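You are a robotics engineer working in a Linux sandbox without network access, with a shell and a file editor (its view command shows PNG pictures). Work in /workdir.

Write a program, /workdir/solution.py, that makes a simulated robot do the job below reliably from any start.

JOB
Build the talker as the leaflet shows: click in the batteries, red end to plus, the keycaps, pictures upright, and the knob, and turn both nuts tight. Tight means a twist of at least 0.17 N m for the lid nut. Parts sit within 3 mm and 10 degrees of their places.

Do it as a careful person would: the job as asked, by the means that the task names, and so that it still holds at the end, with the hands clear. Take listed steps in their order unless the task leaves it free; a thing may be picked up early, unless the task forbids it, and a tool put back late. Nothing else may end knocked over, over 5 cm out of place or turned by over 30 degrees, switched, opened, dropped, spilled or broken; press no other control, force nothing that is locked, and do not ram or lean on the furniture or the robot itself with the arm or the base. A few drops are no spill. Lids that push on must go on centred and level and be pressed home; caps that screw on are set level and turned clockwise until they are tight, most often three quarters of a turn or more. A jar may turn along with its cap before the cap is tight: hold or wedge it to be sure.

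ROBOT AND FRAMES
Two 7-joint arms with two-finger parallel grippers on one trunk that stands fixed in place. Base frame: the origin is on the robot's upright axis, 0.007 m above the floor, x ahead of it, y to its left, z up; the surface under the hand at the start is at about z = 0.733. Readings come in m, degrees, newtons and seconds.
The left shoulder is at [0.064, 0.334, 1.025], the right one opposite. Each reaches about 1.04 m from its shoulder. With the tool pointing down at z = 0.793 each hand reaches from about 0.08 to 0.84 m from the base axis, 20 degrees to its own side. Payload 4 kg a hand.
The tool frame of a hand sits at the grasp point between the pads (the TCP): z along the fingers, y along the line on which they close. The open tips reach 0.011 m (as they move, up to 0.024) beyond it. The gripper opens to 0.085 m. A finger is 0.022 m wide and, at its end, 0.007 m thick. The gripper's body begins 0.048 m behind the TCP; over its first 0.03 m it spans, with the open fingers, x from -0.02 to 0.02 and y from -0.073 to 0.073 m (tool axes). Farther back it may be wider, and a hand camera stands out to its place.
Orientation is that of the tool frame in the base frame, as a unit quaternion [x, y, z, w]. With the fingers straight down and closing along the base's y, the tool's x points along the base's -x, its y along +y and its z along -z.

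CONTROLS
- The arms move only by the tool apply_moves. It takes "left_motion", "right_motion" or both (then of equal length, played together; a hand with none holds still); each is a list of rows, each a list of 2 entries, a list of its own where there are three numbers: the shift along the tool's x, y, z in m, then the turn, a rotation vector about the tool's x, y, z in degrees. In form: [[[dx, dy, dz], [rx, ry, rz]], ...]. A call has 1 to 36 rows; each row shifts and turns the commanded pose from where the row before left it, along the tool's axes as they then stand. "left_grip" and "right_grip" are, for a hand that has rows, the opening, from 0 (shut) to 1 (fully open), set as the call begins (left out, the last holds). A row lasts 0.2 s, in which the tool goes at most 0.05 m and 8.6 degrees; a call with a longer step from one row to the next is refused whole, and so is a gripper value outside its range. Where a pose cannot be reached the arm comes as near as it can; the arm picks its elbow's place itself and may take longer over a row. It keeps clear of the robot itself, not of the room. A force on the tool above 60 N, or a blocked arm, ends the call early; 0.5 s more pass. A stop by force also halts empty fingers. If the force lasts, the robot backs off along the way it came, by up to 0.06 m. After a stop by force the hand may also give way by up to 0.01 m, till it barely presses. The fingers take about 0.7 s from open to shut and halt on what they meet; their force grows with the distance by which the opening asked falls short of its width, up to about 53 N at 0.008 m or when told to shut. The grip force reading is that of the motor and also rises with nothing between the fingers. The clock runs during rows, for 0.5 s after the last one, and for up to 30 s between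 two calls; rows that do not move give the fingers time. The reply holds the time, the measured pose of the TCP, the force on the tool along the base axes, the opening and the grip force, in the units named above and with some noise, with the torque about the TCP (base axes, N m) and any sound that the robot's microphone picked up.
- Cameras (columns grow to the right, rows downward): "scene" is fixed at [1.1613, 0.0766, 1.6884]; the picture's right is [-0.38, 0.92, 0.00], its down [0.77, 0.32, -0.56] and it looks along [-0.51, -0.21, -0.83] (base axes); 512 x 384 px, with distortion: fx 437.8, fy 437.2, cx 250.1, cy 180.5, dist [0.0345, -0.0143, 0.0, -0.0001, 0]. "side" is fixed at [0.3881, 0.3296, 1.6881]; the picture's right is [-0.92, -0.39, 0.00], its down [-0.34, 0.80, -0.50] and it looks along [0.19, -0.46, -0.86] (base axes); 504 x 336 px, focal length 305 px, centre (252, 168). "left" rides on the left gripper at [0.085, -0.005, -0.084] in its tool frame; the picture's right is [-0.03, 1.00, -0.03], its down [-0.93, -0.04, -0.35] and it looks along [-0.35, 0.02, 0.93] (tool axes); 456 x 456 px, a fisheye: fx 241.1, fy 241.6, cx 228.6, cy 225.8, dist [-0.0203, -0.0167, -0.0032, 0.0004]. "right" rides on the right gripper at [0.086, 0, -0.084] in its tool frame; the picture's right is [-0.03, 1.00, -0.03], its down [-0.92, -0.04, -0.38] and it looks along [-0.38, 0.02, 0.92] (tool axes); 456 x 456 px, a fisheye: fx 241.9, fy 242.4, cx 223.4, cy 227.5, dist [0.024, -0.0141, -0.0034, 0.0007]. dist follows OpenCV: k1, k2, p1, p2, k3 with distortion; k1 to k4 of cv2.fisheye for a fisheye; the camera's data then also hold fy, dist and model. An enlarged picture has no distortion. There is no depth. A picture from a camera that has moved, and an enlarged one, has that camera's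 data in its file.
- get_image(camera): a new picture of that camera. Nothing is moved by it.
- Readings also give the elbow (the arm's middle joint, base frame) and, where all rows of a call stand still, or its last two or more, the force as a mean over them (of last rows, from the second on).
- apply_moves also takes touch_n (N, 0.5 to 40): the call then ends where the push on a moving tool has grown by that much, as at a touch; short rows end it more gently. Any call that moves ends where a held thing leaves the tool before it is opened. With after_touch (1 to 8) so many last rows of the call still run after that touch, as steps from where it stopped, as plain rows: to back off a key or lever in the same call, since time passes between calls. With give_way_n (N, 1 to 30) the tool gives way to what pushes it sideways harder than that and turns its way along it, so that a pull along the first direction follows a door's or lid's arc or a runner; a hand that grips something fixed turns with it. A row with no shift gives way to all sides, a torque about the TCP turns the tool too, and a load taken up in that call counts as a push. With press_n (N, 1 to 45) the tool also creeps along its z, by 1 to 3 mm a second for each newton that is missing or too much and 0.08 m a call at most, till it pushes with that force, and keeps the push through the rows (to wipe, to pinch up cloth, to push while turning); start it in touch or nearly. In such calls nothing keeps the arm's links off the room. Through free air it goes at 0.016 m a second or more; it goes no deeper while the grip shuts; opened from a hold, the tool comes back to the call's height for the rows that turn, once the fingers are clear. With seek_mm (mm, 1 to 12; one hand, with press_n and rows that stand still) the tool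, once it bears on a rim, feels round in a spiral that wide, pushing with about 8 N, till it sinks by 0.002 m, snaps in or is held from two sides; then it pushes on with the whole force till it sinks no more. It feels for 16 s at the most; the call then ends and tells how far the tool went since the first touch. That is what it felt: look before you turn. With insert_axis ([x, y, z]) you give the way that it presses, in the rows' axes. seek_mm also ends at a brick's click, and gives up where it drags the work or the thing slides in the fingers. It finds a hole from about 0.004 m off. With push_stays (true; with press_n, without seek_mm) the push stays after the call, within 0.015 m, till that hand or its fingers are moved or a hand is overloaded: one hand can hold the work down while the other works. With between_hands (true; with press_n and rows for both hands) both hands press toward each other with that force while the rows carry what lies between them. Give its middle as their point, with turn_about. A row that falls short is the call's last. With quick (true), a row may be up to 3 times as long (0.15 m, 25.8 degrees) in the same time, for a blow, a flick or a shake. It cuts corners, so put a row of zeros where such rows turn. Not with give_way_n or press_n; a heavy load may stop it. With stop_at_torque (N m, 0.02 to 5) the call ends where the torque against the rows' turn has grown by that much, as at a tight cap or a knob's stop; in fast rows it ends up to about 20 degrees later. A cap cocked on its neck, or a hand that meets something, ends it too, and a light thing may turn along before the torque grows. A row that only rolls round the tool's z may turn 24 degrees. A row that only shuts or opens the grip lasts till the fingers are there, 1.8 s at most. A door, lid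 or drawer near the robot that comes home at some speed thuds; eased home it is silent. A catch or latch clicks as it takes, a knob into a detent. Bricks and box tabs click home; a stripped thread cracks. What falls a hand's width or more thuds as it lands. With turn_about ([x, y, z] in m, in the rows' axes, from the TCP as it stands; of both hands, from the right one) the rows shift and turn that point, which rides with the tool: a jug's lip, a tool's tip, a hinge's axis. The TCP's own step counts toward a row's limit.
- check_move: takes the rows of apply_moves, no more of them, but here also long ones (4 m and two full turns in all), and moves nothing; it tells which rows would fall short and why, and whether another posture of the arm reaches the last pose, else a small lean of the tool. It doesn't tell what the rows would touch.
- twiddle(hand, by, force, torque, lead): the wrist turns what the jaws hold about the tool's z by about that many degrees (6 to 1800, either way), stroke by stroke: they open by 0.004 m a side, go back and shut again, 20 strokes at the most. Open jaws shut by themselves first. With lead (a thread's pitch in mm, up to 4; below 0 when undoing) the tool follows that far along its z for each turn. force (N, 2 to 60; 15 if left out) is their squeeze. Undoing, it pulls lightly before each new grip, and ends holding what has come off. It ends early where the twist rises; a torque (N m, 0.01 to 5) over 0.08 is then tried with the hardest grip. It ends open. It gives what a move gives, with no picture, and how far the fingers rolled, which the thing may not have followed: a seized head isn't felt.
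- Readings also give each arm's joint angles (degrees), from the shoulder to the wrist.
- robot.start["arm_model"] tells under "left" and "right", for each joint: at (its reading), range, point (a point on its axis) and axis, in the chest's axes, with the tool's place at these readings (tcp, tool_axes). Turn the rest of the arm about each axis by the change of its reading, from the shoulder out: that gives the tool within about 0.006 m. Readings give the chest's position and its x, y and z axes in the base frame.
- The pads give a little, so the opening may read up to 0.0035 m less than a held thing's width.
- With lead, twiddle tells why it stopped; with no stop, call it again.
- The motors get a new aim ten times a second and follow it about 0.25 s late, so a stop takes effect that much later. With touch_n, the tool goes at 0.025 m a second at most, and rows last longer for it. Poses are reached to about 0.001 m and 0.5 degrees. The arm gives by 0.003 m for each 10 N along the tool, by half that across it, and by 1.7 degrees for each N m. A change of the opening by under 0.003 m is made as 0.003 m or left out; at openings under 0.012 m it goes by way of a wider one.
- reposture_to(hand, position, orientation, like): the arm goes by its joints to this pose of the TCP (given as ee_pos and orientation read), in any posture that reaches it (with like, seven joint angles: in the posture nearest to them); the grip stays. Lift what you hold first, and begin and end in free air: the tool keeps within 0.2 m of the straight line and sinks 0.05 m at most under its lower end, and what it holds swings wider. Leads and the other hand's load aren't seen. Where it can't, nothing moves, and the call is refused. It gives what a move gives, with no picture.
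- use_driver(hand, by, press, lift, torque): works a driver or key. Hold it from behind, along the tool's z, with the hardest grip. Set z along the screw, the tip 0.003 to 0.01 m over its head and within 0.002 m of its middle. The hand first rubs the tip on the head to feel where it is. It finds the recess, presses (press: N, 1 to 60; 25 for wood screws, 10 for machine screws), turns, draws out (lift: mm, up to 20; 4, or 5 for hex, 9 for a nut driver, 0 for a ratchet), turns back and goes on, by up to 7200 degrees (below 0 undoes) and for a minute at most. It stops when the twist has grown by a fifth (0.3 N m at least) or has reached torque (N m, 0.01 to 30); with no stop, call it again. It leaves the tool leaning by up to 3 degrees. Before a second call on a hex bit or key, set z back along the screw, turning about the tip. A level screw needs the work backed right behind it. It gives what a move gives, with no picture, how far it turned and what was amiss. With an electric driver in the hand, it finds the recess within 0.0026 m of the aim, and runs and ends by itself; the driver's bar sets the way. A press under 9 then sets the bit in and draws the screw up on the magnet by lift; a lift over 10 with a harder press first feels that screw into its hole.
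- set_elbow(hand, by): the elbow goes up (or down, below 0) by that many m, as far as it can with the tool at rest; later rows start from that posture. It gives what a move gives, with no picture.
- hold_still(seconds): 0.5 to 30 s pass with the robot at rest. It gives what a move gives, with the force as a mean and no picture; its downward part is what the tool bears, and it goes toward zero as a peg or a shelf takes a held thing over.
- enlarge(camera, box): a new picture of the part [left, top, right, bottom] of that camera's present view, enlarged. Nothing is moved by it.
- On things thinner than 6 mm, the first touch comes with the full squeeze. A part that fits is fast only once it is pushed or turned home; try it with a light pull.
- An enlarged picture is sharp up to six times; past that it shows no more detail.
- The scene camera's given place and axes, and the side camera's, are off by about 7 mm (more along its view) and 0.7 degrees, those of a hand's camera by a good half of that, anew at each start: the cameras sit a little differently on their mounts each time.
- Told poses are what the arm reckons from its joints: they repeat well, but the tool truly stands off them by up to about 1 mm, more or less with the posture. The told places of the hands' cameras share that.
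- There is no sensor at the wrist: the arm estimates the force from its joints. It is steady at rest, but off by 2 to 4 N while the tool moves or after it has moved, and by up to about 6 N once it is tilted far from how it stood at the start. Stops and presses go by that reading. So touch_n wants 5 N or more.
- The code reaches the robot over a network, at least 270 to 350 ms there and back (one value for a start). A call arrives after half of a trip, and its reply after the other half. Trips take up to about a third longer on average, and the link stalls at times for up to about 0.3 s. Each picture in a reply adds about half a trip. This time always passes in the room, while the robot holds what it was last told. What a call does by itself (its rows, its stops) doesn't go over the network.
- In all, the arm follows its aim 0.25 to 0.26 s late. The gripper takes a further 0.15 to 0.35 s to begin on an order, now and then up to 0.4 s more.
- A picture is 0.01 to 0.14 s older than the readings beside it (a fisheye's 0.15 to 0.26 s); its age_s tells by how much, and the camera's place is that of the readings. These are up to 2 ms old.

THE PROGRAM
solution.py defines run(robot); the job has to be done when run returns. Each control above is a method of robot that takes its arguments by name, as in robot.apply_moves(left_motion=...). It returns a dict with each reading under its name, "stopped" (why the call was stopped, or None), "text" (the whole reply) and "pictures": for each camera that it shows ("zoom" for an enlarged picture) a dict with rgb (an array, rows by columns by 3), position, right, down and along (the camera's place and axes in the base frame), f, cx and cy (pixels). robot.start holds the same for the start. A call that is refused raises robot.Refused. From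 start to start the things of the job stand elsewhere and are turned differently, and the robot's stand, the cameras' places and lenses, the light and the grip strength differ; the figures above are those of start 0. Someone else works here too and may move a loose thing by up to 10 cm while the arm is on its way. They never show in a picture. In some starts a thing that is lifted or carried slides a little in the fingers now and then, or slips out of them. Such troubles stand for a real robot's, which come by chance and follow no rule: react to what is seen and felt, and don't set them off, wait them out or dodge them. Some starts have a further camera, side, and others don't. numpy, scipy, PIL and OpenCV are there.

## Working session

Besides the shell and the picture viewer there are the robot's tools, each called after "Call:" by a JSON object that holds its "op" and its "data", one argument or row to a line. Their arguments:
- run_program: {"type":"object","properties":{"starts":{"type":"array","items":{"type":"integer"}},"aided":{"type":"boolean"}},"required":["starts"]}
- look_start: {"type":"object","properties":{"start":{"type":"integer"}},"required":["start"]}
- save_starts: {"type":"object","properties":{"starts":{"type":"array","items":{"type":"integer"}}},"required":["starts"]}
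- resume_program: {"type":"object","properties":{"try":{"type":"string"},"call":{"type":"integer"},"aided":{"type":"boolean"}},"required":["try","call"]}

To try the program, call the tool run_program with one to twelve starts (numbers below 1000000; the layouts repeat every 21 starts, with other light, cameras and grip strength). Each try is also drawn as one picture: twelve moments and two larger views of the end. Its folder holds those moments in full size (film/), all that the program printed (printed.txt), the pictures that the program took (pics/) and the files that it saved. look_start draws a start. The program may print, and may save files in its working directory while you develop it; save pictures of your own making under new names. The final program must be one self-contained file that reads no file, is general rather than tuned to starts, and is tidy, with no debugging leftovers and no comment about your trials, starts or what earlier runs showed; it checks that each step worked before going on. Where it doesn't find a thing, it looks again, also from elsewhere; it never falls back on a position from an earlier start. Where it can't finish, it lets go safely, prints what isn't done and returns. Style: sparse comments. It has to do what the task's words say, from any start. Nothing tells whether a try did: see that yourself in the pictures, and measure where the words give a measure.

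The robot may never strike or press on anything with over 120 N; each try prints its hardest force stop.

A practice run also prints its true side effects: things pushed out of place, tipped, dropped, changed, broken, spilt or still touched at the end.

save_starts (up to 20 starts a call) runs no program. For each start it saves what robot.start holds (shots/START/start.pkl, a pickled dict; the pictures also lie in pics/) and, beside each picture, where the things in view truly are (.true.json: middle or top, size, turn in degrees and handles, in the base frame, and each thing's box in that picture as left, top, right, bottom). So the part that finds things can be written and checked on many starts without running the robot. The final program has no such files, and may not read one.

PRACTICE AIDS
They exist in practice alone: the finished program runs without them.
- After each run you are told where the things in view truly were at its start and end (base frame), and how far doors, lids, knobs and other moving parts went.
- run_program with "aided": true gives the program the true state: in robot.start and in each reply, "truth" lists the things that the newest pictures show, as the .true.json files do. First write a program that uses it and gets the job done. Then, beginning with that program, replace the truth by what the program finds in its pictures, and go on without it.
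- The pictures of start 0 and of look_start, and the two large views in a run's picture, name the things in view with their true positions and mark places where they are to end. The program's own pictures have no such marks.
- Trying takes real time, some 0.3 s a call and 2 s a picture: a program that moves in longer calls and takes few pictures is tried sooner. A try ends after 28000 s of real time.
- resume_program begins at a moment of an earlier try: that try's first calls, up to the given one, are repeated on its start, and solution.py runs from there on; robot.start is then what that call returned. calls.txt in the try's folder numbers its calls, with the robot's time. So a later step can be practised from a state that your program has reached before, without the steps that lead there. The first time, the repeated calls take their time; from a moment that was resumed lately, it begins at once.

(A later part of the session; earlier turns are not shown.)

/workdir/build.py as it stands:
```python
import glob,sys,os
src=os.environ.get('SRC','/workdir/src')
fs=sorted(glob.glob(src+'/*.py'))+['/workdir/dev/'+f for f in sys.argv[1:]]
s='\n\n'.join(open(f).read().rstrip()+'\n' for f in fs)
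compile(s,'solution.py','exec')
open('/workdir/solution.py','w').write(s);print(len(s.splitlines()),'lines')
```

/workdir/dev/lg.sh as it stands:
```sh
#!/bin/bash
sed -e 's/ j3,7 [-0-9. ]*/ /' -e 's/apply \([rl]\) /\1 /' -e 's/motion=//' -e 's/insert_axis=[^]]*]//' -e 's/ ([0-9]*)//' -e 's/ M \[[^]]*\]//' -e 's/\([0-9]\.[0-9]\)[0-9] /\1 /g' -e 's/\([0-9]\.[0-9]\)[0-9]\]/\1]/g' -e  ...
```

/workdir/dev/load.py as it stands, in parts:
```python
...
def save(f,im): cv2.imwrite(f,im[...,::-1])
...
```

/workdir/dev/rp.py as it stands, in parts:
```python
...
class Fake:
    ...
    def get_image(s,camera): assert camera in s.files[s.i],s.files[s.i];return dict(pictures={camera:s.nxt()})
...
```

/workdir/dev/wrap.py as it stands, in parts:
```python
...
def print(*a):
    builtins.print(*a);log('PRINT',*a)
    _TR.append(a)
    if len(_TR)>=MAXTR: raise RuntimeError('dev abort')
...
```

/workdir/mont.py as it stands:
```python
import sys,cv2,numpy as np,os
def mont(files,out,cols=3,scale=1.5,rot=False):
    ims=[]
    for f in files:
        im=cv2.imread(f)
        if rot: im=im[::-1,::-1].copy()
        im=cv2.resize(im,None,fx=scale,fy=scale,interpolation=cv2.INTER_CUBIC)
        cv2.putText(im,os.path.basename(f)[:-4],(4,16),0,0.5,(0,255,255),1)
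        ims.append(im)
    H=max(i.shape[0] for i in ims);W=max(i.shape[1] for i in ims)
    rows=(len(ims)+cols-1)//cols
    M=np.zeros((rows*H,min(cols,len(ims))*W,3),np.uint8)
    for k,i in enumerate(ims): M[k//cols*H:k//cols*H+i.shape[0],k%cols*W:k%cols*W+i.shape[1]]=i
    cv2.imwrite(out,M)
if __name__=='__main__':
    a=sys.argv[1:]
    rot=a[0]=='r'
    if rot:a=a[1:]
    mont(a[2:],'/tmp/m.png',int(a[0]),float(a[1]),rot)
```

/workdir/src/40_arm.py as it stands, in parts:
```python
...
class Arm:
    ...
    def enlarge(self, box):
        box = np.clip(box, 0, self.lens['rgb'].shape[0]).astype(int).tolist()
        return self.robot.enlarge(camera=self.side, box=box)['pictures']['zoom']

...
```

Call:
{"op": "run_program", "data": {
  "starts": [0,4,13],
  "aided": true
}}

```text
start 0: the program ran to its end; ended at 1822 s after 502 calls; force stops 0; side effects: talker nut is still touched; picture: runs/092_start0/film.png
truly, at the start (base frame, m): talker case middle [0.677, -0.195, 0.755], turned -108.0 degrees; speaker middle [0.821, -0.253, 0.744], turned 25.0 degrees; switch board middle [0.802, -0.57, 0.743], turned 164.0 degrees; talker lid middle [0.757, 0.046, 0.752], turned -113.0 degrees; battery middle [0.472, -0.594, 0.74], turned -32.0 degrees; battery middle [0.44, -0.451, 0.74], turned -73.0 degrees; more keycap middle [0.595, -0.458, 0.741], turned 34.0 degrees; drink keycap middle [0.601, -0.643, 0.741], turned -3.0 degrees; eat keycap middle [0.622, 0.123, 0.741], turned -138.0 degrees; yes keycap middle [0.567, -0.557, 0.741], turned 134.0 degrees; no keycap middle [0.531, -0.074, 0.741], turned -60.0 degrees; help keycap middle [0.613, 0.295, 0.741], turned 82.0 degrees; lid nut middle [0.521, -0.163, 0.739], turned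 -37.0 degrees; lid nut middle [0.765, -0.367, 0.739], turned 1.0 degrees; volume knob middle [0.427, -0.547, 0.742], turned -79.0 degrees; battery rest middle [0.49, -0.366, 0.737], turned -86.0 degrees
truly, at the end (base frame, m): talker case middle [0.677, -0.195, 0.755], turned -108.0 degrees; speaker middle [0.821, -0.253, 0.744], turned 25.0 degrees; switch board middle [0.802, -0.57, 0.743], turned 164.0 degrees; talker lid middle [0.757, 0.046, 0.752], turned -113.0 degrees; battery middle [0.472, -0.594, 0.74], turned -32.0 degrees; battery middle [0.44, -0.451, 0.74], turned -73.0 degrees; more keycap middle [0.595, -0.458, 0.741], turned 34.0 degrees; drink keycap middle [0.601, -0.643, 0.741], turned -3.0 degrees; eat keycap middle [0.622, 0.123, 0.741], turned -138.0 degrees; yes keycap middle [0.567, -0.557, 0.741], turned 134.0 degrees; no keycap middle [0.531, -0.074, 0.741], turned -60.0 degrees; help keycap middle [0.613, 0.295, 0.741], turned 82.0 degrees; lid nut middle [0.521, -0.163, 0.739], turned -37.0 degrees; lid nut middle [0.679, -0.402, 0.745], turned -92.0 degrees; volume knob middle [0.427, -0.547, 0.742], turned -79.0 degrees; battery rest middle [0.49, -0.366, 0.737], turned -86.0 degrees
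nut toppled True True [([0.521, -0.163, 0.739], 0), ([0.725, -0.413, 0.745], 90)]
TROUBLE the nut has toppled over [([0.521, -0.163, 0.739], 0), ([0.68, -0.405, 0.745], 90)]
TROUBLE the nut has toppled over [([0.521, -0.163, 0.739], 0), ([0.681, -0.404, 0.745], 90)]
^^^^^^^^^^^^^^^^^^^^
  File "solution.py", line 890, in go
    stopped = self.move(*targets, **options)['stopped']
              ~~~~~~~~~^^^^^^^^^^^^^^^^^^^^^
  File "solution.py", line 883, in move
    reply = self.play(rows_of(part), **options)
  File "solution.py", line 863, in play
    reply = self.read(self.robot.apply_moves(**options))
                      ~~~~~~~~~~~~~~~~~~~~~~^^^^^^^^^^^
  File "solution.py", line 1876, in f
    if time.time()-_T0>MAXT: raise RuntimeError('dev time abort')
                             ^^^^^^^^^^^^^^^^^^^^^^^^^^^^^^^^^^^^
RuntimeError: dev time abort

start 4: the program ran to its end; ended at 1862 s after 607 calls; force stops 0; side effects: none; picture: runs/092_start4/film.png
truly, at the start (base frame, m): talker case middle [0.722, -0.085, 0.767], turned -84.0 degrees; speaker middle [0.57, 0.204, 0.756], turned 50.0 degrees; switch board middle [0.877, -0.355, 0.755], turned 61.0 degrees; talker lid middle [0.765, 0.241, 0.765], turned -106.0 degrees; battery middle [0.562, -0.031, 0.753], turned -90.0 degrees; battery middle [0.856, -0.213, 0.753], turned 120.0 degrees; more keycap middle [0.707, -0.26, 0.754], turned -177.0 degrees; drink keycap middle [0.773, -0.233, 0.754], turned 155.0 degrees; eat keycap middle [0.801, 0.433, 0.754], turned 25.0 degrees; yes keycap middle [0.703, -0.346, 0.754], turned -38.0 degrees; no keycap middle [0.588, -0.37, 0.754], turned -16.0 degrees; help keycap middle [0.742, -0.439, 0.754], turned 107.0 degrees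; lid nut middle [0.596, 0.111, 0.752], turned -8.0 degrees; lid nut middle [0.727, -0.54, 0.752], turned -105.0 degrees; volume knob middle [0.554, 0.292, 0.754], turned -71.0 degrees; battery rest middle [0.605, -0.273, 0.75], turned -80.0 degrees
truly, at the end (base frame, m): talker case middle [0.722, -0.085, 0.767], turned -84.0 degrees; speaker middle [0.57, 0.204, 0.756], turned 50.0 degrees; switch board middle [0.877, -0.355, 0.755], turned 61.0 degrees; talker lid middle [0.765, 0.241, 0.765], turned -106.0 degrees; battery middle [0.562, -0.031, 0.753], turned -90.0 degrees; battery middle [0.856, -0.213, 0.753], turned 120.0 degrees; more keycap middle [0.707, -0.26, 0.754], turned -177.0 degrees; drink keycap middle [0.773, -0.233, 0.754], turned 155.0 degrees; eat keycap middle [0.801, 0.433, 0.754], turned 25.0 degrees; yes keycap middle [0.703, -0.346, 0.754], turned -38.0 degrees; no keycap middle [0.588, -0.37, 0.754], turned -16.0 degrees; help keycap middle [0.742, -0.439, 0.754], turned 107.0 degrees; lid nut middle [0.596, 0.111, 0.752], turned -8.0 degrees; lid nut middle [0.658, -0.423, 0.758], turned 60.0 degrees; volume knob middle [0.598, 0.286, 0.759], turned 180.0 degrees; battery rest middle [0.605, -0.273, 0.75], turned -80.0 degrees
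nut toppled True True [([0.596, 0.111, 0.752], 0), ([0.725, -0.524, 0.758], 90)]
TROUBLE the nut has toppled over [([0.596, 0.111, 0.752], 0), ([0.665, -0.411, 0.758], 90)]
TROUBLE the nut has toppled over [([0.596, 0.111, 0.752], 0), ([0.654, -0.431, 0.758], 90)]
TROUBLE the nut has toppled over [([0.596, 0.111, 0.752], 0), ([0.656, -0.427, 0.758], 90)]
nut after True [([0.596, 0.111, 0.752], 0), ([0.656, -0.427, 0.758], 90)]
knob toppled True True [([0.598, 0.286, 0.759], 90)]
~^^^^^^^^^^^^^^^^^^^^^^^^^^^^^^^
  File "solution.py", line 897, in lower
    self.move(*targets, touch_n=8, rest=0)
    ~~~~~~~~~^^^^^^^^^^^^^^^^^^^^^^^^^^^^^
  File "solution.py", line 883, in move
    reply = self.play(rows_of(part), **options)
  File "solution.py", line 863, in play
    reply = self.read(self.robot.apply_moves(**options))
                      ~~~~~~~~~~~~~~~~~~~~~~^^^^^^^^^^^
  File "solution.py", line 1876, in f
    if time.time()-_T0>MAXT: raise RuntimeError('dev time abort')
                             ^^^^^^^^^^^^^^^^^^^^^^^^^^^^^^^^^^^^
RuntimeError: dev time abort

start 13: the program ran to its end; ended at 1798 s after 553 calls; force stops 0; side effects: none; picture: runs/092_start13/film.png
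truly, at the start (base frame, m): talker case middle [0.683, -0.251, 0.763], turned -113.0 degrees; speaker middle [0.479, -0.264, 0.752], turned -109.0 degrees; switch board middle [0.637, -0.498, 0.751], turned -92.0 degrees; talker lid middle [0.764, 0.049, 0.76], turned 166.0 degrees; battery middle [0.8, -0.387, 0.748], turned 60.0 degrees; battery middle [0.542, -0.227, 0.748], turned -6.0 degrees; more keycap middle [0.521, -0.515, 0.749], turned -75.0 degrees; drink keycap middle [0.566, -0.021, 0.749], turned -159.0 degrees; eat keycap middle [0.608, 0.235, 0.749], turned -46.0 degrees; yes keycap middle [0.535, -0.587, 0.749], turned -106.0 degrees; no keycap middle [0.519, -0.124, 0.749], turned 38.0 degrees; help keycap middle [0.637, -0.064, 0.749], turned -116.0 degrees; lid nut middle [0.675, -0.687, 0.747], turned 53.0 degrees; lid nut middle [0.404, -0.504, 0.747], turned -139.0 degrees; volume knob middle [0.461, -0.482, 0.75], turned -150.0 degrees; battery rest middle [0.491, -0.346, 0.745], turned 92.0 degrees
truly, at the end (base frame, m): talker case middle [0.683, -0.251, 0.763], turned -113.0 degrees; speaker middle [0.479, -0.264, 0.752], turned -109.0 degrees; switch board middle [0.637, -0.498, 0.751], turned -92.0 degrees; talker lid middle [0.764, 0.049, 0.76], turned 166.0 degrees; battery middle [0.8, -0.387, 0.748], turned 60.0 degrees; battery middle [0.542, -0.227, 0.748], turned -6.0 degrees; more keycap middle [0.521, -0.515, 0.749], turned -75.0 degrees; drink keycap middle [0.566, -0.021, 0.749], turned -159.0 degrees; eat keycap middle [0.608, 0.235, 0.749], turned -46.0 degrees; yes keycap middle [0.535, -0.587, 0.749], turned -106.0 degrees; no keycap middle [0.519, -0.124, 0.749], turned 38.0 degrees; help keycap middle [0.637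, -0.064, 0.749], turned -116.0 degrees; lid nut middle [0.675, -0.687, 0.747], turned 53.0 degrees; lid nut middle [0.741, -0.444, 0.753], turned 90.0 degrees; volume knob middle [0.461, -0.482, 0.75], turned -150.0 degrees; battery rest middle [0.491, -0.346, 0.745], turned 92.0 degrees
nut toppled True True [([0.675, -0.687, 0.747], 0), ([0.74, -0.441, 0.753], 90)]
TROUBLE the nut has toppled over [([0.675, -0.687, 0.747], 0), ([0.74, -0.431, 0.753], 90)]
TROUBLE the nut has toppled over [([0.675, -0.687, 0.747], 0), ([0.74, -0.434, 0.753], 90)]
.read(self.robot.reposture_to(
              ~~~~~~~~~~~~~~~~~~~~~~~^
        hand=self.side, position=list(pose[:3, 3] / 1000), like=list(self.joints_for(pose)),
        ^^^^^^^^^^^^^^^^^^^^^^^^^^^^^^^^^^^^^^^^^^^^^^^^^^^^^^^^^^^^^^^^^^^^^^^^^^^^^^^^^^^^
        orientation=list(Rotation.from_matrix(pose[:3, :3]).as_quat())))
        ^^^^^^^^^^^^^^^^^^^^^^^^^^^^^^^^^^^^^^^^^^^^^^^^^^^^^^^^^^^^^^^
  File "solution.py", line 1876, in f
    if time.time()-_T0>MAXT: raise RuntimeError('dev time abort')
                             ^^^^^^^^^^^^^^^^^^^^^^^^^^^^^^^^^^^^
RuntimeError: dev time abort
```

```bash
cd /workdir; SRC=/workdir/dev/src_v6 python3 build.py; for s in 0 4 13; do echo "start $s: face takes $(grep -c '## take.*w1[27] ' runs/092_start$s/log.txt), slips $(grep -c 'left the tool' runs/092_start$s/log.txt), thuds $(grep -c thud runs/092_start$s/log.txt)"; done; dev/lg.sh 092 4 | grep -v "^scan\| fit\|hunt" | cut -c1-170 | grep -A9 -m2 "## take.*w12"; dev/lg.sh 092 4 | grep -v "^scan\| fit\|hunt" | cut -c1-170 | tail -12
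```

```text
1749 lines
start 0: face takes 23, slips 0, thuds 0
start 4: face takes 27, slips 0, thuds 0
start 13: face takes 24, slips 0, thuds 0
## take right nut spin90 tilt8 w12 call 111
112 300.5 r 13 grip=0.282 [722.6 -525.1 823.0 y-0.5 t8.0] F [0.0 0.1 2.0] w 24.0 0.1 
113 303.2 r touch_n=8 2 [723.4 -524.6 777.5 y-0.4 t7.9] F [-0.2 -0.4 2.3] w 24.0 0.2 
114 304.9 r 1 grip=0.0 [723.5 -524.5 777.6 y-0.4 t7.9] F [-0.2 -0.3 2.5] w 12.0 21.6 
115 305.9 r 1 [723.0 -524.3 797.6 y-0.5 t7.9] F [0.9 -0.5 1.4] w 12.0 22.3 
116 309.2 r 12 [665.4 -411.9 819.2 y59.9 t30.1] F [0.1 -2.5 0.0] w 12.0 21.7 
117 311.9 r touch_n=8 1 [664.6 -411.8 774.9 y59.9 t30.1] F [-0.6 -1.1 5.1] w 12.0 21.3 
118 313.4 r 1 grip=0.424 [664.6 -411.7 773.7 y59.5 t30.0] F [0.6 -1.3 1.9] w 35.6 0.0 
119 314.9 r 3 [664.4 -411.9 818.6 y59.9 t29.8] F [0.4 -1.8 0.7] w 35.6 0.1 
## examine nut call 119
--
## take right nut spin270 tilt0 w12 call 125
126 350.4 r 8 grip=0.282 [665.4 -410.6 821.4 y59.9 t0.1] F [-0.2 -0.2 1.3] w 24.4 0.0 
127 353.1 r touch_n=8 2 [664.9 -410.3 776.3 y59.9 t0.2] F [-0.2 -0.1 2.3] w 24.4 0.0 
128 354.7 r 1 grip=0.0 [665.0 -410.3 776.8 y59.9 t0.1] F [-0.8 -0.4 1.3] w 12.0 21.8 
129 355.8 r 1 [664.6 -409.8 796.4 y59.9 t0.1] F [-0.4 -1.0 -0.1] w 12.0 21.7 
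130 358.1 r 7 [665.1 -411.3 818.4 y59.9 t29.7] F [0.5 -1.1 0.7] w 12.0 21.9 
131 360.8 r touch_n=8 1 [665.2 -411.1 774.8 y60.1 t30.0] F [-1.0 -1.9 5.5] w 12.0 21.9 
132 362.2 r 1 grip=0.424 [665.0 -411.2 773.7 y60.1 t30.0] F [-0.4 -2.2 2.5] w 35.6 0.1 
133 363.7 r 3 [665.6 -411.0 818.9 y60.1 t30.0] F [0.6 -2.4 0.7] w 35.6 0.0 
## examine nut call 133
598 1822.8 r touch_n=8 1 [664.9 -411.5 774.1 y59.9 t30.0] F [-0.5 -1.8 3.7] w 12.0 21.7 
599 1824.3 r 1 grip=0.424 [664.8 -411.4 772.5 y60.4 t29.9] F [0.3 -2.3 1.1] w 35.6 0.1 
600 1825.7 r 3 [665.1 -411.6 818.2 y60.4 t29.9] F [0.8 -0.8 -0.8] w 35.6 0.0 
## examine nut call 600
601 1829.0 r 11 grip=1.0 [682.8 -413.1 927.7 y0.0 t0.2] F [-0.6 0.1 -0.1] w 85.3 0.1 
603 1833.5 r 15 grip=1.0 [663.4 -451.9 927.5 y-99.9 t0.2] F [0.2 -1.1 1.6] w 85.3 0.0 
605 1840.4 r 27 grip=1.0 [641.1 -400.7 927.5 y99.9 t0.2] F [0.5 -0.3 0.9] w 85.3 0.1 
 rum233 NUT v3 q=0.3 [590.0 -381.8 749.3 y138.0 t8.3] guess [ 657. -424. 746.] truth [ 658. -423. 758.] 60.0 90 4s
 rum234 T90_1 v3 q=0.7 [659.4 -421.6 745.8 y150.2 t11.5] guess [ 657. -424. 746.] truth [ 658. -423. 758.] 60.0 90 15s
## tip nut call 606
## take right nut spin270 tilt0 w12 call 606
607 1862.1 r 8 grip=0.282 [658.0 -423.9 821.6 y60.2 t0.2] F [-1.3 -0.5 2.2] w 24.0 0.1 
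```

```bash
cd /workdir/dev; timeout 560 python3 evset.py 3 9 11 12 15 34 38 46 47 62 65 75; echo; cd ..; rm -rf dev/src_v7; cp -r src dev/src_v7; python3 build.py; awk 'length>118' solution.py | wc -l; python3 -m pyflakes solution.py 2>&1 | head; grep -n "open(\|pickle\|truth\|/workdir" solution.py
```

```text
3 050/13 CELL n9 t30>20 ok 0.56/0.30 14s | 9 050/13 no n49 t22>23 ok 0.60/0.44 63s | 11 050/13 LID n81 t0>0 ok 0.80/0.38 34s
12 050/13 NUT n91 t0>0 ok 0.72/0.38 18s | 15 050/13 KNOB n13 t90>90 ok 0.63/0.40 23s | 34 050/3 LID n254 t0>0 WRONG 0.00/0.85 34s
38 050/8 LID n54 t0>0 ok 0.88/0.43 33s | 46 051/10 CELL n14 t42>14 ok 0.70/0.15 14s | 47 051/10 BOAR n31 t0>0 ok 0.84/0.31 29s
62 081/10 BOAR n45 t0>0 ok 0.79/0.29 29s | 65 081/6 CELL n73 t120>0 ok 0.70/0.36 13s | 75 089/108 BOAR n39 t0>0 ok 0.87/-0.00 29s

1802 lines
0
python3.13: No module named pyflakes
```

Call:
{"op": "run_program", "data": {
  "starts": [123,124,125,126,127,128,129]
}}

```text
start 123: the program ran to its end; ended at 1452 s after 578 calls; force stops 0; side effects: none; picture: runs/093_start123/film.png
truly, at the start (base frame, m): talker case middle [0.715, -0.212, 0.759], turned -117.0 degrees; speaker middle [0.8, -0.415, 0.748], turned -101.0 degrees; switch board middle [0.804, -0.561, 0.747], turned -48.0 degrees; talker lid middle [0.752, 0.037, 0.756], turned -31.0 degrees; battery middle [0.575, -0.125, 0.744], turned 6.0 degrees; battery middle [0.522, -0.465, 0.744], turned 47.0 degrees; more keycap middle [0.552, 0.042, 0.745], turned 87.0 degrees; drink keycap middle [0.628, -0.621, 0.745], turned 14.0 degrees; eat keycap middle [0.526, -0.045, 0.745], turned -101.0 degrees; yes keycap middle [0.721, 0.208, 0.745], turned 1.0 degrees; no keycap middle [0.516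, -0.248, 0.745], turned 5.0 degrees; help keycap middle [0.729, -0.389, 0.745], turned -156.0 degrees; lid nut middle [0.57, 0.116, 0.743], turned -149.0 degrees; lid nut middle [0.468, -0.558, 0.743], turned -153.0 degrees; volume knob middle [0.597, -0.475, 0.746], turned -39.0 degrees; battery rest middle [0.57, -0.378, 0.741], turned -62.0 degrees
truly, at the end (base frame, m): talker case middle [0.688, -0.224, 0.759], turned -123.0 degrees; speaker middle [0.78, -0.189, 0.754], turned -58.0 degrees; switch board middle [0.663, -0.207, 0.759], turned -123.0 degrees; talker lid middle [0.688, -0.224, 0.769], turned -123.0 degrees; battery middle [0.721, -0.28, 0.754], turned -123.0 degrees; battery middle [0.751, -0.233, 0.754], turned -123.0 degrees; more keycap middle [0.714, -0.176, 0.769], turned -123.0 degrees; drink keycap middle [0.684, -0.221, 0.769], turned -123.0 degrees; eat keycap middle [0.654, -0.266, 0.769], turned -123.0 degrees; yes keycap middle [0.672, -0.149, 0.769], turned -125.0 degrees; no keycap middle [0.642, -0.194, 0.769], turned -124.0 degrees; help keycap middle [0.613, -0.239, 0.769], turned -123.0 degrees; lid nut middle [0.729, -0.138, 0.776], turned -114.0 degrees; lid nut middle [0.627, -0.296, 0.776], turned -62.0 degrees; volume knob middle [0.693, -0.322, 0.779], turned -36.0 degrees; battery rest middle [0.57, -0.378, 0.741], turned -62.0 degrees
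Trying again: the eat keycap slipped out of the fingers
The talker is built.

start 124: the program ran to its end; ended at 2379 s after 1087 calls; force stops 0; side effects: talker case on the floor; talker cell on the floor; talker cell on the floor; picture: runs/093_start124/film.png
truly, at the start (base frame, m): talker case middle [0.756, -0.019, 0.769], turned 178.0 degrees; speaker middle [0.543, 0.468, 0.758], turned 156.0 degrees; switch board middle [0.853, -0.304, 0.757], turned -78.0 degrees; talker lid middle [0.741, 0.262, 0.766], turned -177.0 degrees; battery middle [0.549, 0.012, 0.754], turned 156.0 degrees; battery middle [0.605, 0.046, 0.754], turned 77.0 degrees; more keycap middle [0.632, -0.321, 0.755], turned -145.0 degrees; drink keycap middle [0.597, -0.074, 0.755], turned 112.0 degrees; eat keycap middle [0.69, -0.4, 0.755], turned 14.0 degrees; yes keycap middle [0.562, -0.284, 0.755], turned 88.0 degrees; no keycap middle [0.552, 0.331, 0.755], turned 102.0 degrees; help keycap middle [0.576, -0.409, 0.755], turned 156.0 degrees; lid nut middle [0.556, -0.035, 0.753], turned 147.0 degrees; lid nut middle [0.72, -0.199, 0.753], turned -11.0 degrees; volume knob middle [0.575, 0.283, 0.756], turned -135.0 degrees; battery rest middle [0.639, -0.206, 0.751], turned 114.0 degrees
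truly, at the end (base frame, m): talker case middle [0.205, -0.406, 0.029], turned -173.0 degrees; speaker middle [0.819, -0.159, 0.758], turned -82.0 degrees; switch board middle [0.853, -0.304, 0.757], turned -78.0 degrees; talker lid middle [0.741, 0.262, 0.766], turned -177.0 degrees; battery middle [0.24, -0.46, 0.024], turned -173.0 degrees; battery middle [0.184, -0.467, 0.025], turned -172.0 degrees; more keycap middle [0.632, -0.321, 0.755], turned -145.0 degrees; drink keycap middle [0.597, -0.074, 0.755], turned 112.0 degrees; eat keycap middle [0.69, -0.4, 0.755], turned 14.0 degrees; yes keycap middle [0.562, -0.284, 0.755], turned 88.0 degrees; no keycap middle [0.552, 0.331, 0.755], turned 102.0 degrees; help keycap middle [0.576, -0.409, 0.755], turned 156.0 degrees; lid nut middle [0.556, -0.035, 0.753], turned 147.0 degrees; lid nut middle [0.72, -0.199, 0.753], turned -11.0 degrees; volume knob middle [0.575, 0.283, 0.756], turned -135.0 degrees; battery rest middle [0.639, -0.206, 0.751], turned 114.0 degrees
Trying again: the fingers met something above the speaker
Trying again: the case is not where it was expected
Trying again: the case is not where it was expected
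Trying again: the case is not where it was expected
Trying again: the case is not where it was expected
Trying again: the case is not where it was expected
Trying again: the case is not where it was expected
Trying again: the case is not where it was expected
Trying again: the case is not where it was expected
Trying again: the case is not where it was expected
Giving up: ten tries did not do it. Not fitted: speaker, board, more keycap, drink keycap, eat keycap, yes keycap, no keycap, help keycap, lid, nut, nut, knob.

start 125: the program ran to its end; ended at 1367 s after 536 calls; force stops 0; side effects: none; picture: runs/093_start125/film.png
truly, at the start (base frame, m): talker case middle [0.771, -0.061, 0.753], turned 169.0 degrees; speaker middle [0.621, -0.017, 0.742], turned 86.0 degrees; switch board middle [0.806, -0.411, 0.741], turned 4.0 degrees; talker lid middle [0.768, 0.265, 0.751], turned -97.0 degrees; battery middle [0.662, -0.185, 0.739], turned 55.0 degrees; battery middle [0.645, -0.532, 0.739], turned -22.0 degrees; more keycap middle [0.729, -0.21, 0.74], turned -29.0 degrees; drink keycap middle [0.628, -0.358, 0.74], turned -38.0 degrees; eat keycap middle [0.601, 0.175, 0.74], turned -139.0 degrees; yes keycap middle [0.56, -0.288, 0.74], turned -142.0 degrees; no keycap middle [0.569, -0.036, 0.74], turned -156.0 degrees; help keycap middle [0.563, -0.125, 0.74], turned 37.0 degrees; lid nut middle [0.665, -0.261, 0.738], turned -79.0 degrees; lid nut middle [0.575, 0.114, 0.738], turned -159.0 degrees; volume knob middle [0.643, 0.372, 0.74], turned -129.0 degrees; battery rest middle [0.599, -0.209, 0.736], turned -88.0 degrees
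truly, at the end (base frame, m): talker case middle [0.65, 0.169, 0.753], turned 167.0 degrees; speaker middle [0.715, 0.095, 0.748], turned 76.0 degrees; switch board middle [0.657, 0.198, 0.753], turned 168.0 degrees; talker lid middle [0.649, 0.17, 0.764], turned 167.0 degrees; battery middle [0.663, 0.106, 0.749], turned 168.0 degrees; battery middle [0.609, 0.119, 0.749], turned 168.0 degrees; more keycap middle [0.704, 0.162, 0.764], turned 167.0 degrees; drink keycap middle [0.651, 0.174, 0.764], turned 168.0 degrees; eat keycap middle [0.599, 0.185, 0.764], turned 167.0 degrees; yes keycap middle [0.715, 0.211, 0.764], turned 168.0 degrees; no keycap middle [0.662, 0.222, 0.764], turned 168.0 degrees; help keycap middle [0.609, 0.234, 0.764], turned 168.0 degrees; lid nut middle [0.744, 0.16, 0.771], turned -29.0 degrees; lid nut middle [0.561, 0.201, 0.771], turned -150.0 degrees; volume knob middle [0.559, 0.13, 0.774], turned -131.0 degrees; battery rest middle [0.599, -0.209, 0.736], turned -88.0 degrees
The talker is built.

start 126: the program ran to its end; ended at 1342 s after 509 calls; force stops 0; side effects: none; picture: runs/093_start126/film.png
truly, at the start (base frame, m): talker case middle [0.677, -0.195, 0.755], turned -108.0 degrees; speaker middle [0.821, -0.253, 0.744], turned 25.0 degrees; switch board middle [0.802, -0.57, 0.743], turned 164.0 degrees; talker lid middle [0.757, 0.046, 0.752], turned -113.0 degrees; battery middle [0.472, -0.594, 0.74], turned -32.0 degrees; battery middle [0.44, -0.451, 0.74], turned -73.0 degrees; more keycap middle [0.595, -0.458, 0.741], turned 34.0 degrees; drink keycap middle [0.601, -0.643, 0.741], turned -3.0 degrees; eat keycap middle [0.622, 0.123, 0.741], turned -138.0 degrees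; yes keycap middle [0.567, -0.557, 0.741], turned 134.0 degrees; no keycap middle [0.531, -0.074, 0.741], turned -60.0 degrees; help keycap middle [0.613, 0.295, 0.741], turned 82.0 degrees; lid nut middle [0.521, -0.163, 0.739], turned -37.0 degrees; lid nut middle [0.765, -0.367, 0.739], turned 1.0 degrees; volume knob middle [0.427, -0.547, 0.742], turned -79.0 degrees; battery rest middle [0.49, -0.366, 0.737], turned -86.0 degrees
truly, at the end (base frame, m): talker case middle [0.673, -0.197, 0.755], turned -109.0 degrees; speaker middle [0.754, -0.141, 0.75], turned 57.0 degrees; switch board middle [0.645, -0.187, 0.755], turned -110.0 degrees; talker lid middle [0.673, -0.197, 0.765], turned -109.0 degrees; battery middle [0.718, -0.243, 0.75], turned -108.0 degrees; battery middle [0.737, -0.19, 0.75], turned -110.0 degrees; more keycap middle [0.687, -0.145, 0.765], turned -110.0 degrees; drink keycap middle [0.668, -0.195, 0.765], turned -110.0 degrees; eat keycap middle [0.65, -0.246, 0.765], turned -110.0 degrees; yes keycap middle [0.64, -0.128, 0.765], turned -109.0 degrees; no keycap middle [0.621, -0.178, 0.765], turned -109.0 degrees; help keycap middle [0.603, -0.229, 0.765], turned -110.0 degrees; lid nut middle [0.631, -0.282, 0.772], turned -143.0 degrees; lid nut middle [0.693, -0.104, 0.772], turned 58.0 degrees; volume knob middle [0.702, -0.291, 0.775], turned -49.0 degrees; battery rest middle [0.49, -0.366, 0.737], turned -86.0 degrees
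Trying again: the drink keycap is not where it was expected
The talker is built.

start 127: the program ran to its end; ended at 1488 s after 572 calls; force stops 0; side effects: none; picture: runs/093_start127/film.png
truly, at the start (base frame, m): talker case middle [0.663, 0.004, 0.77], turned -164.0 degrees; speaker middle [0.533, -0.306, 0.759], turned 58.0 degrees; switch board middle [0.732, -0.218, 0.758], turned 98.0 degrees; talker lid middle [0.766, 0.247, 0.768], turned -92.0 degrees; battery middle [0.866, -0.039, 0.756], turned 91.0 degrees; battery middle [0.617, -0.179, 0.756], turned 12.0 degrees; more keycap middle [0.874, -0.274, 0.757], turned 20.0 degrees; drink keycap middle [0.73, -0.498, 0.757], turned -102.0 degrees; eat keycap middle [0.711, -0.382, 0.757], turned -84.0 degrees; yes keycap middle [0.638, -0.339, 0.757], turned -80.0 degrees; no keycap middle [0.609, 0.348, 0.757], turned 83.0 degrees; help keycap middle [0.822, 0.012, 0.757], turned 15.0 degrees; lid nut middle [0.532, -0.36, 0.755], turned 75.0 degrees; lid nut middle [0.602, 0.226, 0.755], turned -143.0 degrees; volume knob middle [0.625, 0.435, 0.757], turned 29.0 degrees; battery rest middle [0.571, -0.232, 0.753], turned -102.0 degrees
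truly, at the end (base frame, m): talker case middle [0.681, 0.092, 0.77], turned -141.0 degrees; speaker middle [0.778, 0.096, 0.765], turned 93.0 degrees; switch board middle [0.662, 0.116, 0.77], turned -142.0 degrees; talker lid middle [0.681, 0.092, 0.781], turned -142.0 degrees; battery middle [0.738, 0.064, 0.766], turned -141.0 degrees; battery middle [0.694, 0.029, 0.766], turned -141.0 degrees; more keycap middle [0.72, 0.13, 0.781], turned -142.0 degrees; drink keycap middle [0.678, 0.096, 0.781], turned -142.0 degrees; eat keycap middle [0.635, 0.063, 0.781], turned -142.0 degrees; yes keycap middle [0.689, 0.169, 0.781], turned -141.0 degrees; no keycap middle [0.647, 0.136, 0.781], turned -142.0 degrees; help keycap middle [0.604, 0.102, 0.781], turned -141.0 degrees; lid nut middle [0.6, 0.043, 0.788], turned 127.0 degrees; lid nut middle [0.747, 0.161, 0.788], turned -78.0 degrees; volume knob middle [0.654, -0.003, 0.791], turned 2.0 degrees; battery rest middle [0.571, -0.232, 0.753], turned -102.0 degrees
The talker is built.

start 128: the program ran to its end; ended at 1378 s after 569 calls; force stops 0; side effects: none; picture: runs/093_start128/film.png
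truly, at the start (base frame, m): 
truly, at the end (base frame, m): 
The talker is built.

start 129: the program ran to its end; ended at 1433 s after 617 calls; force stops 0; side effects: none; picture: runs/093_start129/film.png
truly, at the start (base frame, m): 
truly, at the end (base frame, m): 
Trying again: not to be seen: nut
The talker is built.
```

View /workdir/runs/093_start124/film.png

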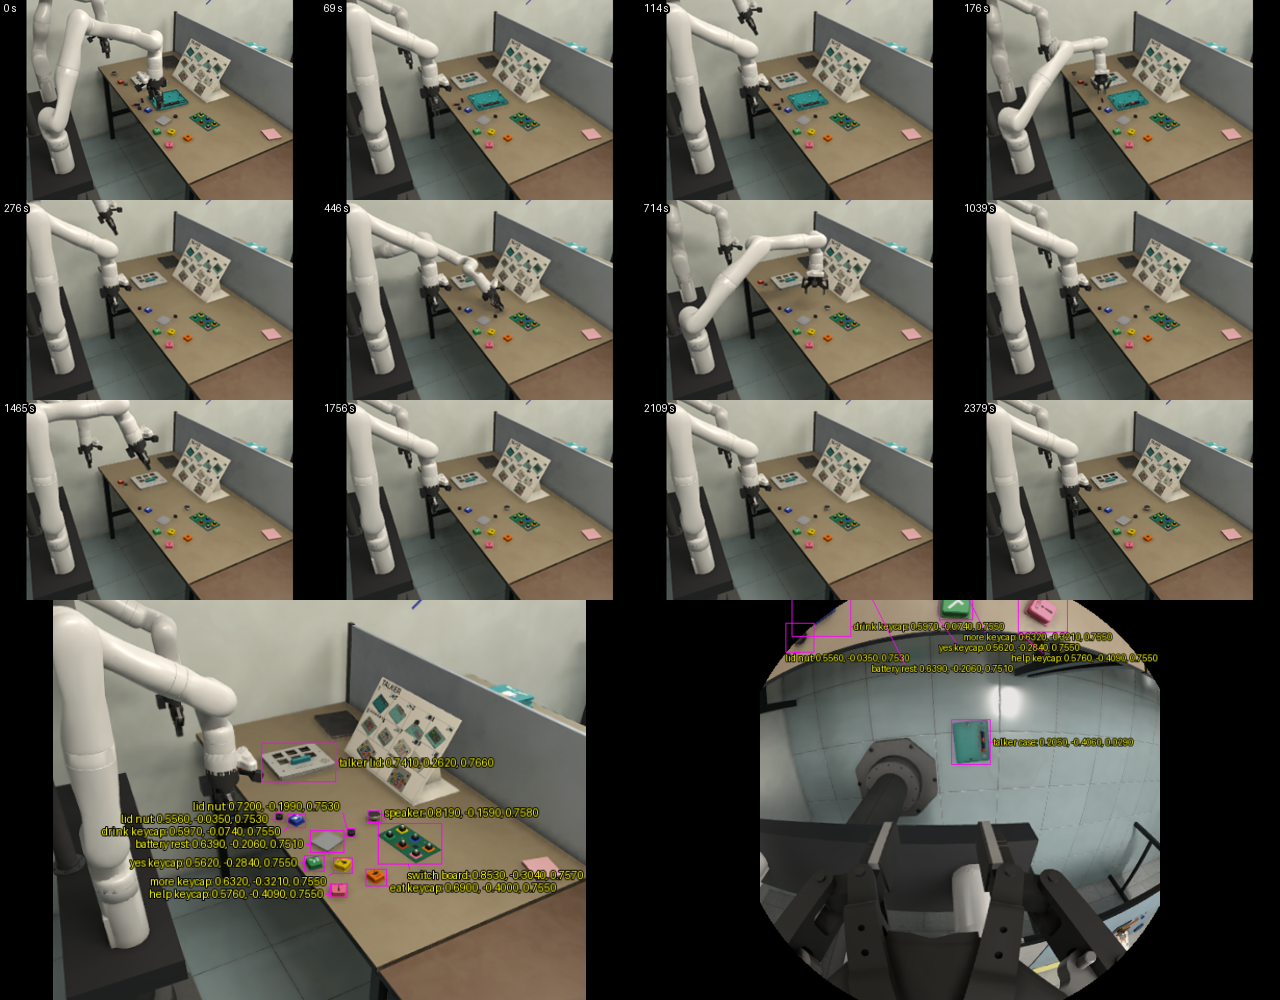

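```bash
cd /workdir; ls runs/093_start124 runs/093_start124/film; wc runs/093_start124/calls.txt; sed -n '55,62p' runs/093_start124/calls.txt | cut -c1-400; grep -n -i "thud" runs/093_start124/calls.txt | cut -c1-300 | head
```

```text
runs/093_start124:
calls.txt
film
film.png
pics
printed.txt
solution.py

runs/093_start124/film:
00_0s.png
01_69s.png
02_114s.png
03_176s.png
04_276s.png
05_446s.png
06_714s.png
07_1039s.png
08_1465s.png
09_1756s.png
10_2109s.png
11_2379s.png
 1087  4348 23556 runs/093_start124/calls.txt
55 151.7 s apply_moves
56 152.1 s enlarge
57 154.9 s apply_moves
58 156.3 s apply_moves
59 157.3 s apply_moves
60 161.4 s apply_moves
61 161.7 s enlarge
62 163.1 s enlarge
```

```bash
cd /workdir; sed -n '50,100p' runs/093_start124/calls.txt | tr '\n' ';'; ls runs/093_start124/pics | grep png | sed -n '40,60p' | tr '\n' ' '; cat dev/dbg.py | cut -c1-220
```

```text
50 113.2 s enlarge;51 113.7 s enlarge;52 114.2 s enlarge;53 114.7 s enlarge;54 147.8 s apply_moves;55 151.7 s apply_moves;56 152.1 s enlarge;57 154.9 s apply_moves;58 156.3 s apply_moves;59 157.3 s apply_moves;60 161.4 s apply_moves;61 161.7 s enlarge;62 163.1 s enlarge;63 165.8 s apply_moves;64 168.9 s apply_moves;65 170.3 s apply_moves;66 171.8 s apply_moves;67 175.9 s apply_moves;68 176.2 s enlarge;69 179.1 s apply_moves;70 180.5 s apply_moves;71 181.4 s apply_moves;72 185.5 s apply_moves;73 185.9 s enlarge;74 187.3 s enlarge;75 190.4 s apply_moves;76 193.3 s apply_moves;77 195.7 s apply_moves;78 198.6 s apply_moves;79 202.9 s apply_moves;80 207.5 s apply_moves;81 207.8 s enlarge;82 208.7 s apply_moves;83 210.2 s apply_moves;84 211.6 s apply_moves;85 216.2 s apply_moves;86 216.5 s enlarge;87 220.5 s apply_moves;88 220.8 s enlarge;89 226.9 s apply_moves;90 227.2 s enlarge;91 260.4 s apply_moves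;92 263.6 s apply_moves;93 263.9 s get_image;94 264.4 s enlarge;95 264.9 s enlarge;96 265.4 s enlarge;97 265.9 s enlarge;98 266.3 s enlarge;99 266.9 s enlarge;100 267.3 s enlarge;062_zoom.png 063_zoom.png 065_zoom.png 069_zoom.png 075_zoom.png 076_zoom.png 084_zoom.png 090_zoom.png 091_zoom.png 1000_zoom.png 1001_zoom.png 1002_zoom.png 1003_zoom.png 1004_zoom.png 1005_zoom.png 1006_zoom.png 1007_zoom.png 1008_zoom.png 1009_zoom.png 100_zoom.png 1013_zoom.png # ---- dev only
import pickle,time,re,builtins
np.set_printoptions(suppress=True,precision=2,linewidth=200)
def ps(T): return f"[{T[0,3]:.2f} {T[1,3]:.2f} {T[2,3]:.2f} yaw {yaw_of(T):.2f} tilt {min(tilt_of(T),180-tilt_of(T)):.2f}]"
def log(*a):
    with open('log.txt','a') as f: builtins.print(*a,file=f)
def shape_name(sh):
    if isinstance(sh,Toppled): return f'T{tilt_of(sh.turn):.0f}_{len(sh.barrels)}'
    for k,v in {**globals(),**KEYCAPS}.items():
        if v is sh: return k
    return 'other'
_T0=time.time();_N=[0];_Z=[0];_CALL=[0]
def overlay(v,shape,T,txt):
    im=v.rgb.copy()
    e=shape.seen_from(moved(inv(T),v.eye));P=moved(T,e[:,:3]);P=P[v.shows(P)]
    for u in v.project(P): cv2.circle(im,(int(u[0]*16),int(u[1]*16)),12,(255,0,255),-1,cv2.LINE_AA,4)
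    cv2.putText(im,txt,(4,16),0,.5,(255,255,0),1)
    return im
_locate=View.locate
def locate(self,shape,guess,reach,swing,slack=LYING):
    q,T=_locate(self,shape,guess,reach,swing,slack)
    if _QUIET[0] or self.size[0]>1000: return q,T
    _LG[0]=guess;_N[0]+=1;n=shape_name(shape)
    log(f'   fit{_N[0]} {n} q={q:.2f}',ps(T),'d',six_of(inv(guess)@T))
    cv2.imwrite(f'fit{_N[0]:03d}_{n}.jpg',overlay(self,shape,T,f'{_N[0]} {n} {q:.2f}')[...,::-1],[1,92])
    with open('fits.pkl','ab') as f: pickle.dump(dict(n=_N[0],shape=n,call=self.call,fix=inv(self.told)@self.pose,screens=self.screens,guess=guess,reach=reach,swing=swing,slack=slack,q=q,T=T),f)
    return q,T
View.locate=locate
_QUIET=[0];_hunt=View.hunt
def hunt(self,shape,*a):
    _QUIET[0]=1;q,T=_hunt(self,shape,*a);_QUIET[0]=0
    log(f'   hunt {shape_name(shape)} q={q:.2f}',ps(T));return q,T
View.hunt=hunt
_sweep=View.sweep
def sweep(self,shape,*a):
    was=_QUIET[0];_QUIET[0]=1;fits=_sweep(self,shape,*a);_QUIET[0]=was
    q,T=best_of(fits) if shape is CASE else max(fits,key=lambda fit: fit[0] - norm((fit[1] - _LG[0])[:3, 3] * (0.04, 0.04, 0.02)))
    if was: return fits
    log(f'   gauge q={q:.2f}',ps(T),'d',six_of(inv(_LG[0])@T))
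    if self.size[0]<1000: cv2.imwrite(f'fit{_N[0]:03d}_g.jpg',overlay(self,shape,T,f'{_N[0]} g {q:.2f}')[...,::-1],[1,92])
    return fits
_LG=[np.eye(4)]
View.sweep=sweep
_ff=fits_of_fallen
def fits_of_fallen(views,shape,guess,taken):
    t=time.time();_QUIET[0]=1;F=_ff(views,shape,guess,taken);q,T=max(F+[(0,guess)],key=lambda f:f[0]-tilt_of(f[1])/400);_QUIET[0]=0
    _N[0]+=1;n=shape_name(shape)
    key={'CELL':'battery','NUT':'nut','KNOB':'knob','SPEAKER':'speaker','LID':'talker lid','BOARD':'board'}.get(n,n+' keycap')
    if n[0]=='T': key=_KEY[0]
    _KEY[0]=key
    tr=[(np.round(np.array(t['centre'])*1e3),t['yaw'],t.get('tilt')) for k,v in TRUTH.items() if key in k and 'rest' not in k for t in v]
    tr=sorted(tr,key=lambda t:norm(t[0][:2]-guess[:2,3]))[:1]
    log(f'   rum{_N[0]} {n} v{len(views)} q={q:.2f}',ps(T),'guess',guess[:3,3].round(),'truth',*(tr[0] if tr else ()),f'{time.time()-t:.0f}s')
    cv2.imwrite(f'rum{_N[0]:03d}_{n}.jpg',np.hstack([overlay(v,shape,T,f'{_N[0]} {n} {q:.2f}') for v in views])[...,::-1],[1,92])
    with open('rums.pkl','ab') as f: pickle.dump(dict(n=_N[0],shape=n,views=[dict(call=v.call,fix=inv(v.told)@v.pose,screens=v.screens) for v in views],guess=guess,taken=taken,q=q,T=T,truth=tr),f)
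    return F
_KEY=['']
_vinit=View.__init__
def vinit(self,picture,*a,**k):
    _vinit(self,picture,*a,**k);self.call=picture.get('call')
View.__init__=vinit
TRUTH={};MAXT=6000
class Spy:
    def __init__(s,robot):
        s._r=robot;s.start=robot.start;s.Refused=robot.Refused;s.note(robot.start)
    def note(s,o):
        if o.get('truth'):
            for n in {t['name'] for t in o['truth']}: TRUTH[n]=[t for t in o['truth'] if t['name']==n]
    def __getattr__(s,name):
        def f(**k):
            _CALL[0]+=1
            if time.time()-_T0>MAXT: raise RuntimeError('dev time abort')
            o=getattr(s._r,name)(**k);s.note(o)
            if name=='enlarge': o['pictures']['zoom']['call']=_Z[0];_Z[0]+=1
            h=k.get('hand') or ('left' if 'left_motion' in k else 'right')
            if h+'_ee_pos' in o:
                T=frame(np.array(o[h+'_ee_pos'])*1e3,Rotation.from_quat(o[h+'_orientation']).as_matrix())
                opt={a:(len(b) if 'motion' in a else b if isinstance(b,bool) else np.round(b,3).tolist()) for a,b in k.items() if a not in('hand','like','position','orientation')}
                ex={a:b for a,b in o.items() if not a.startswith(('left_','right_','chest','left joints','right joints')) and a not in('text','time_s','truth','pictures') and b}
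                log(_CALL[0],o['time_s'],f'({time.time()-_T0:.0f})',name[:5],h[0],*[f'{a.split("_")[-1] if a.startswith(h) else a}={b}' for a,b in opt.items()],ps(T),'F',o[h+'_ft_force'],'M',o[h+'_wrist_torque'],'w',roun
            return o
        return f
def true_pose(t,z): return flat(t['centre'][0]*1e3,t['centre'][1]*1e3,z,t['yaw'])

_scan=Arm.scan;_S=[0]
def scan(self):
    v=_scan(self);_S[0]+=1
    cv2.imwrite(f'scan{_S[0]}.png',v.rgb[...,::-1])
    pickle.dump(dict(side=self.side,told=v.told,fix=self.mount_error,f=v.focal,c=v.centre+.5,screens=v.screens),open(f'scan{_S[0]}.pkl','wb'))
    log('scan',_S[0],f'({time.time()-_T0:.0f})')
    return v
Arm.scan=scan
```

```bash
cd /workdir; P=runs/093_start124/pics; ls $P | grep '^0[5-9].*png' | tr '\n' ' '; python3 mont.py 3 0.9 $P/075_zoom.png $P/076_zoom.png $P/084_zoom.png $P/090_zoom.png $P/091_zoom.png $P/100_zoom.png
cat > solution.py <<'E'
import numpy as np
from PIL import Image
def run(robot):
    s=robot.start
    print(s['text'][:1500])
    for c in ('right','scene'):
        p=robot.get_image(camera=c)['pictures'][c];Image.fromarray(np.asarray(p['rgb'],np.uint8)).save(f'my_{c}.png')
    p=robot.enlarge(camera='right',box=[128,200,328,400])['pictures']['zoom'];Image.fromarray(np.asarray(p['rgb'],np.uint8)).save('my_zoom.png')
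E
```

```text
052_left.png 053_zoom.png 054_zoom.png 055_zoom.png 056_zoom.png 057_zoom.png 058_zoom.png 059_zoom.png 060_zoom.png 061_zoom.png 062_zoom.png 063_zoom.png 065_zoom.png 069_zoom.png 075_zoom.png 076_zoom.png 084_zoom.png 090_zoom.png 091_zoom.png 
```

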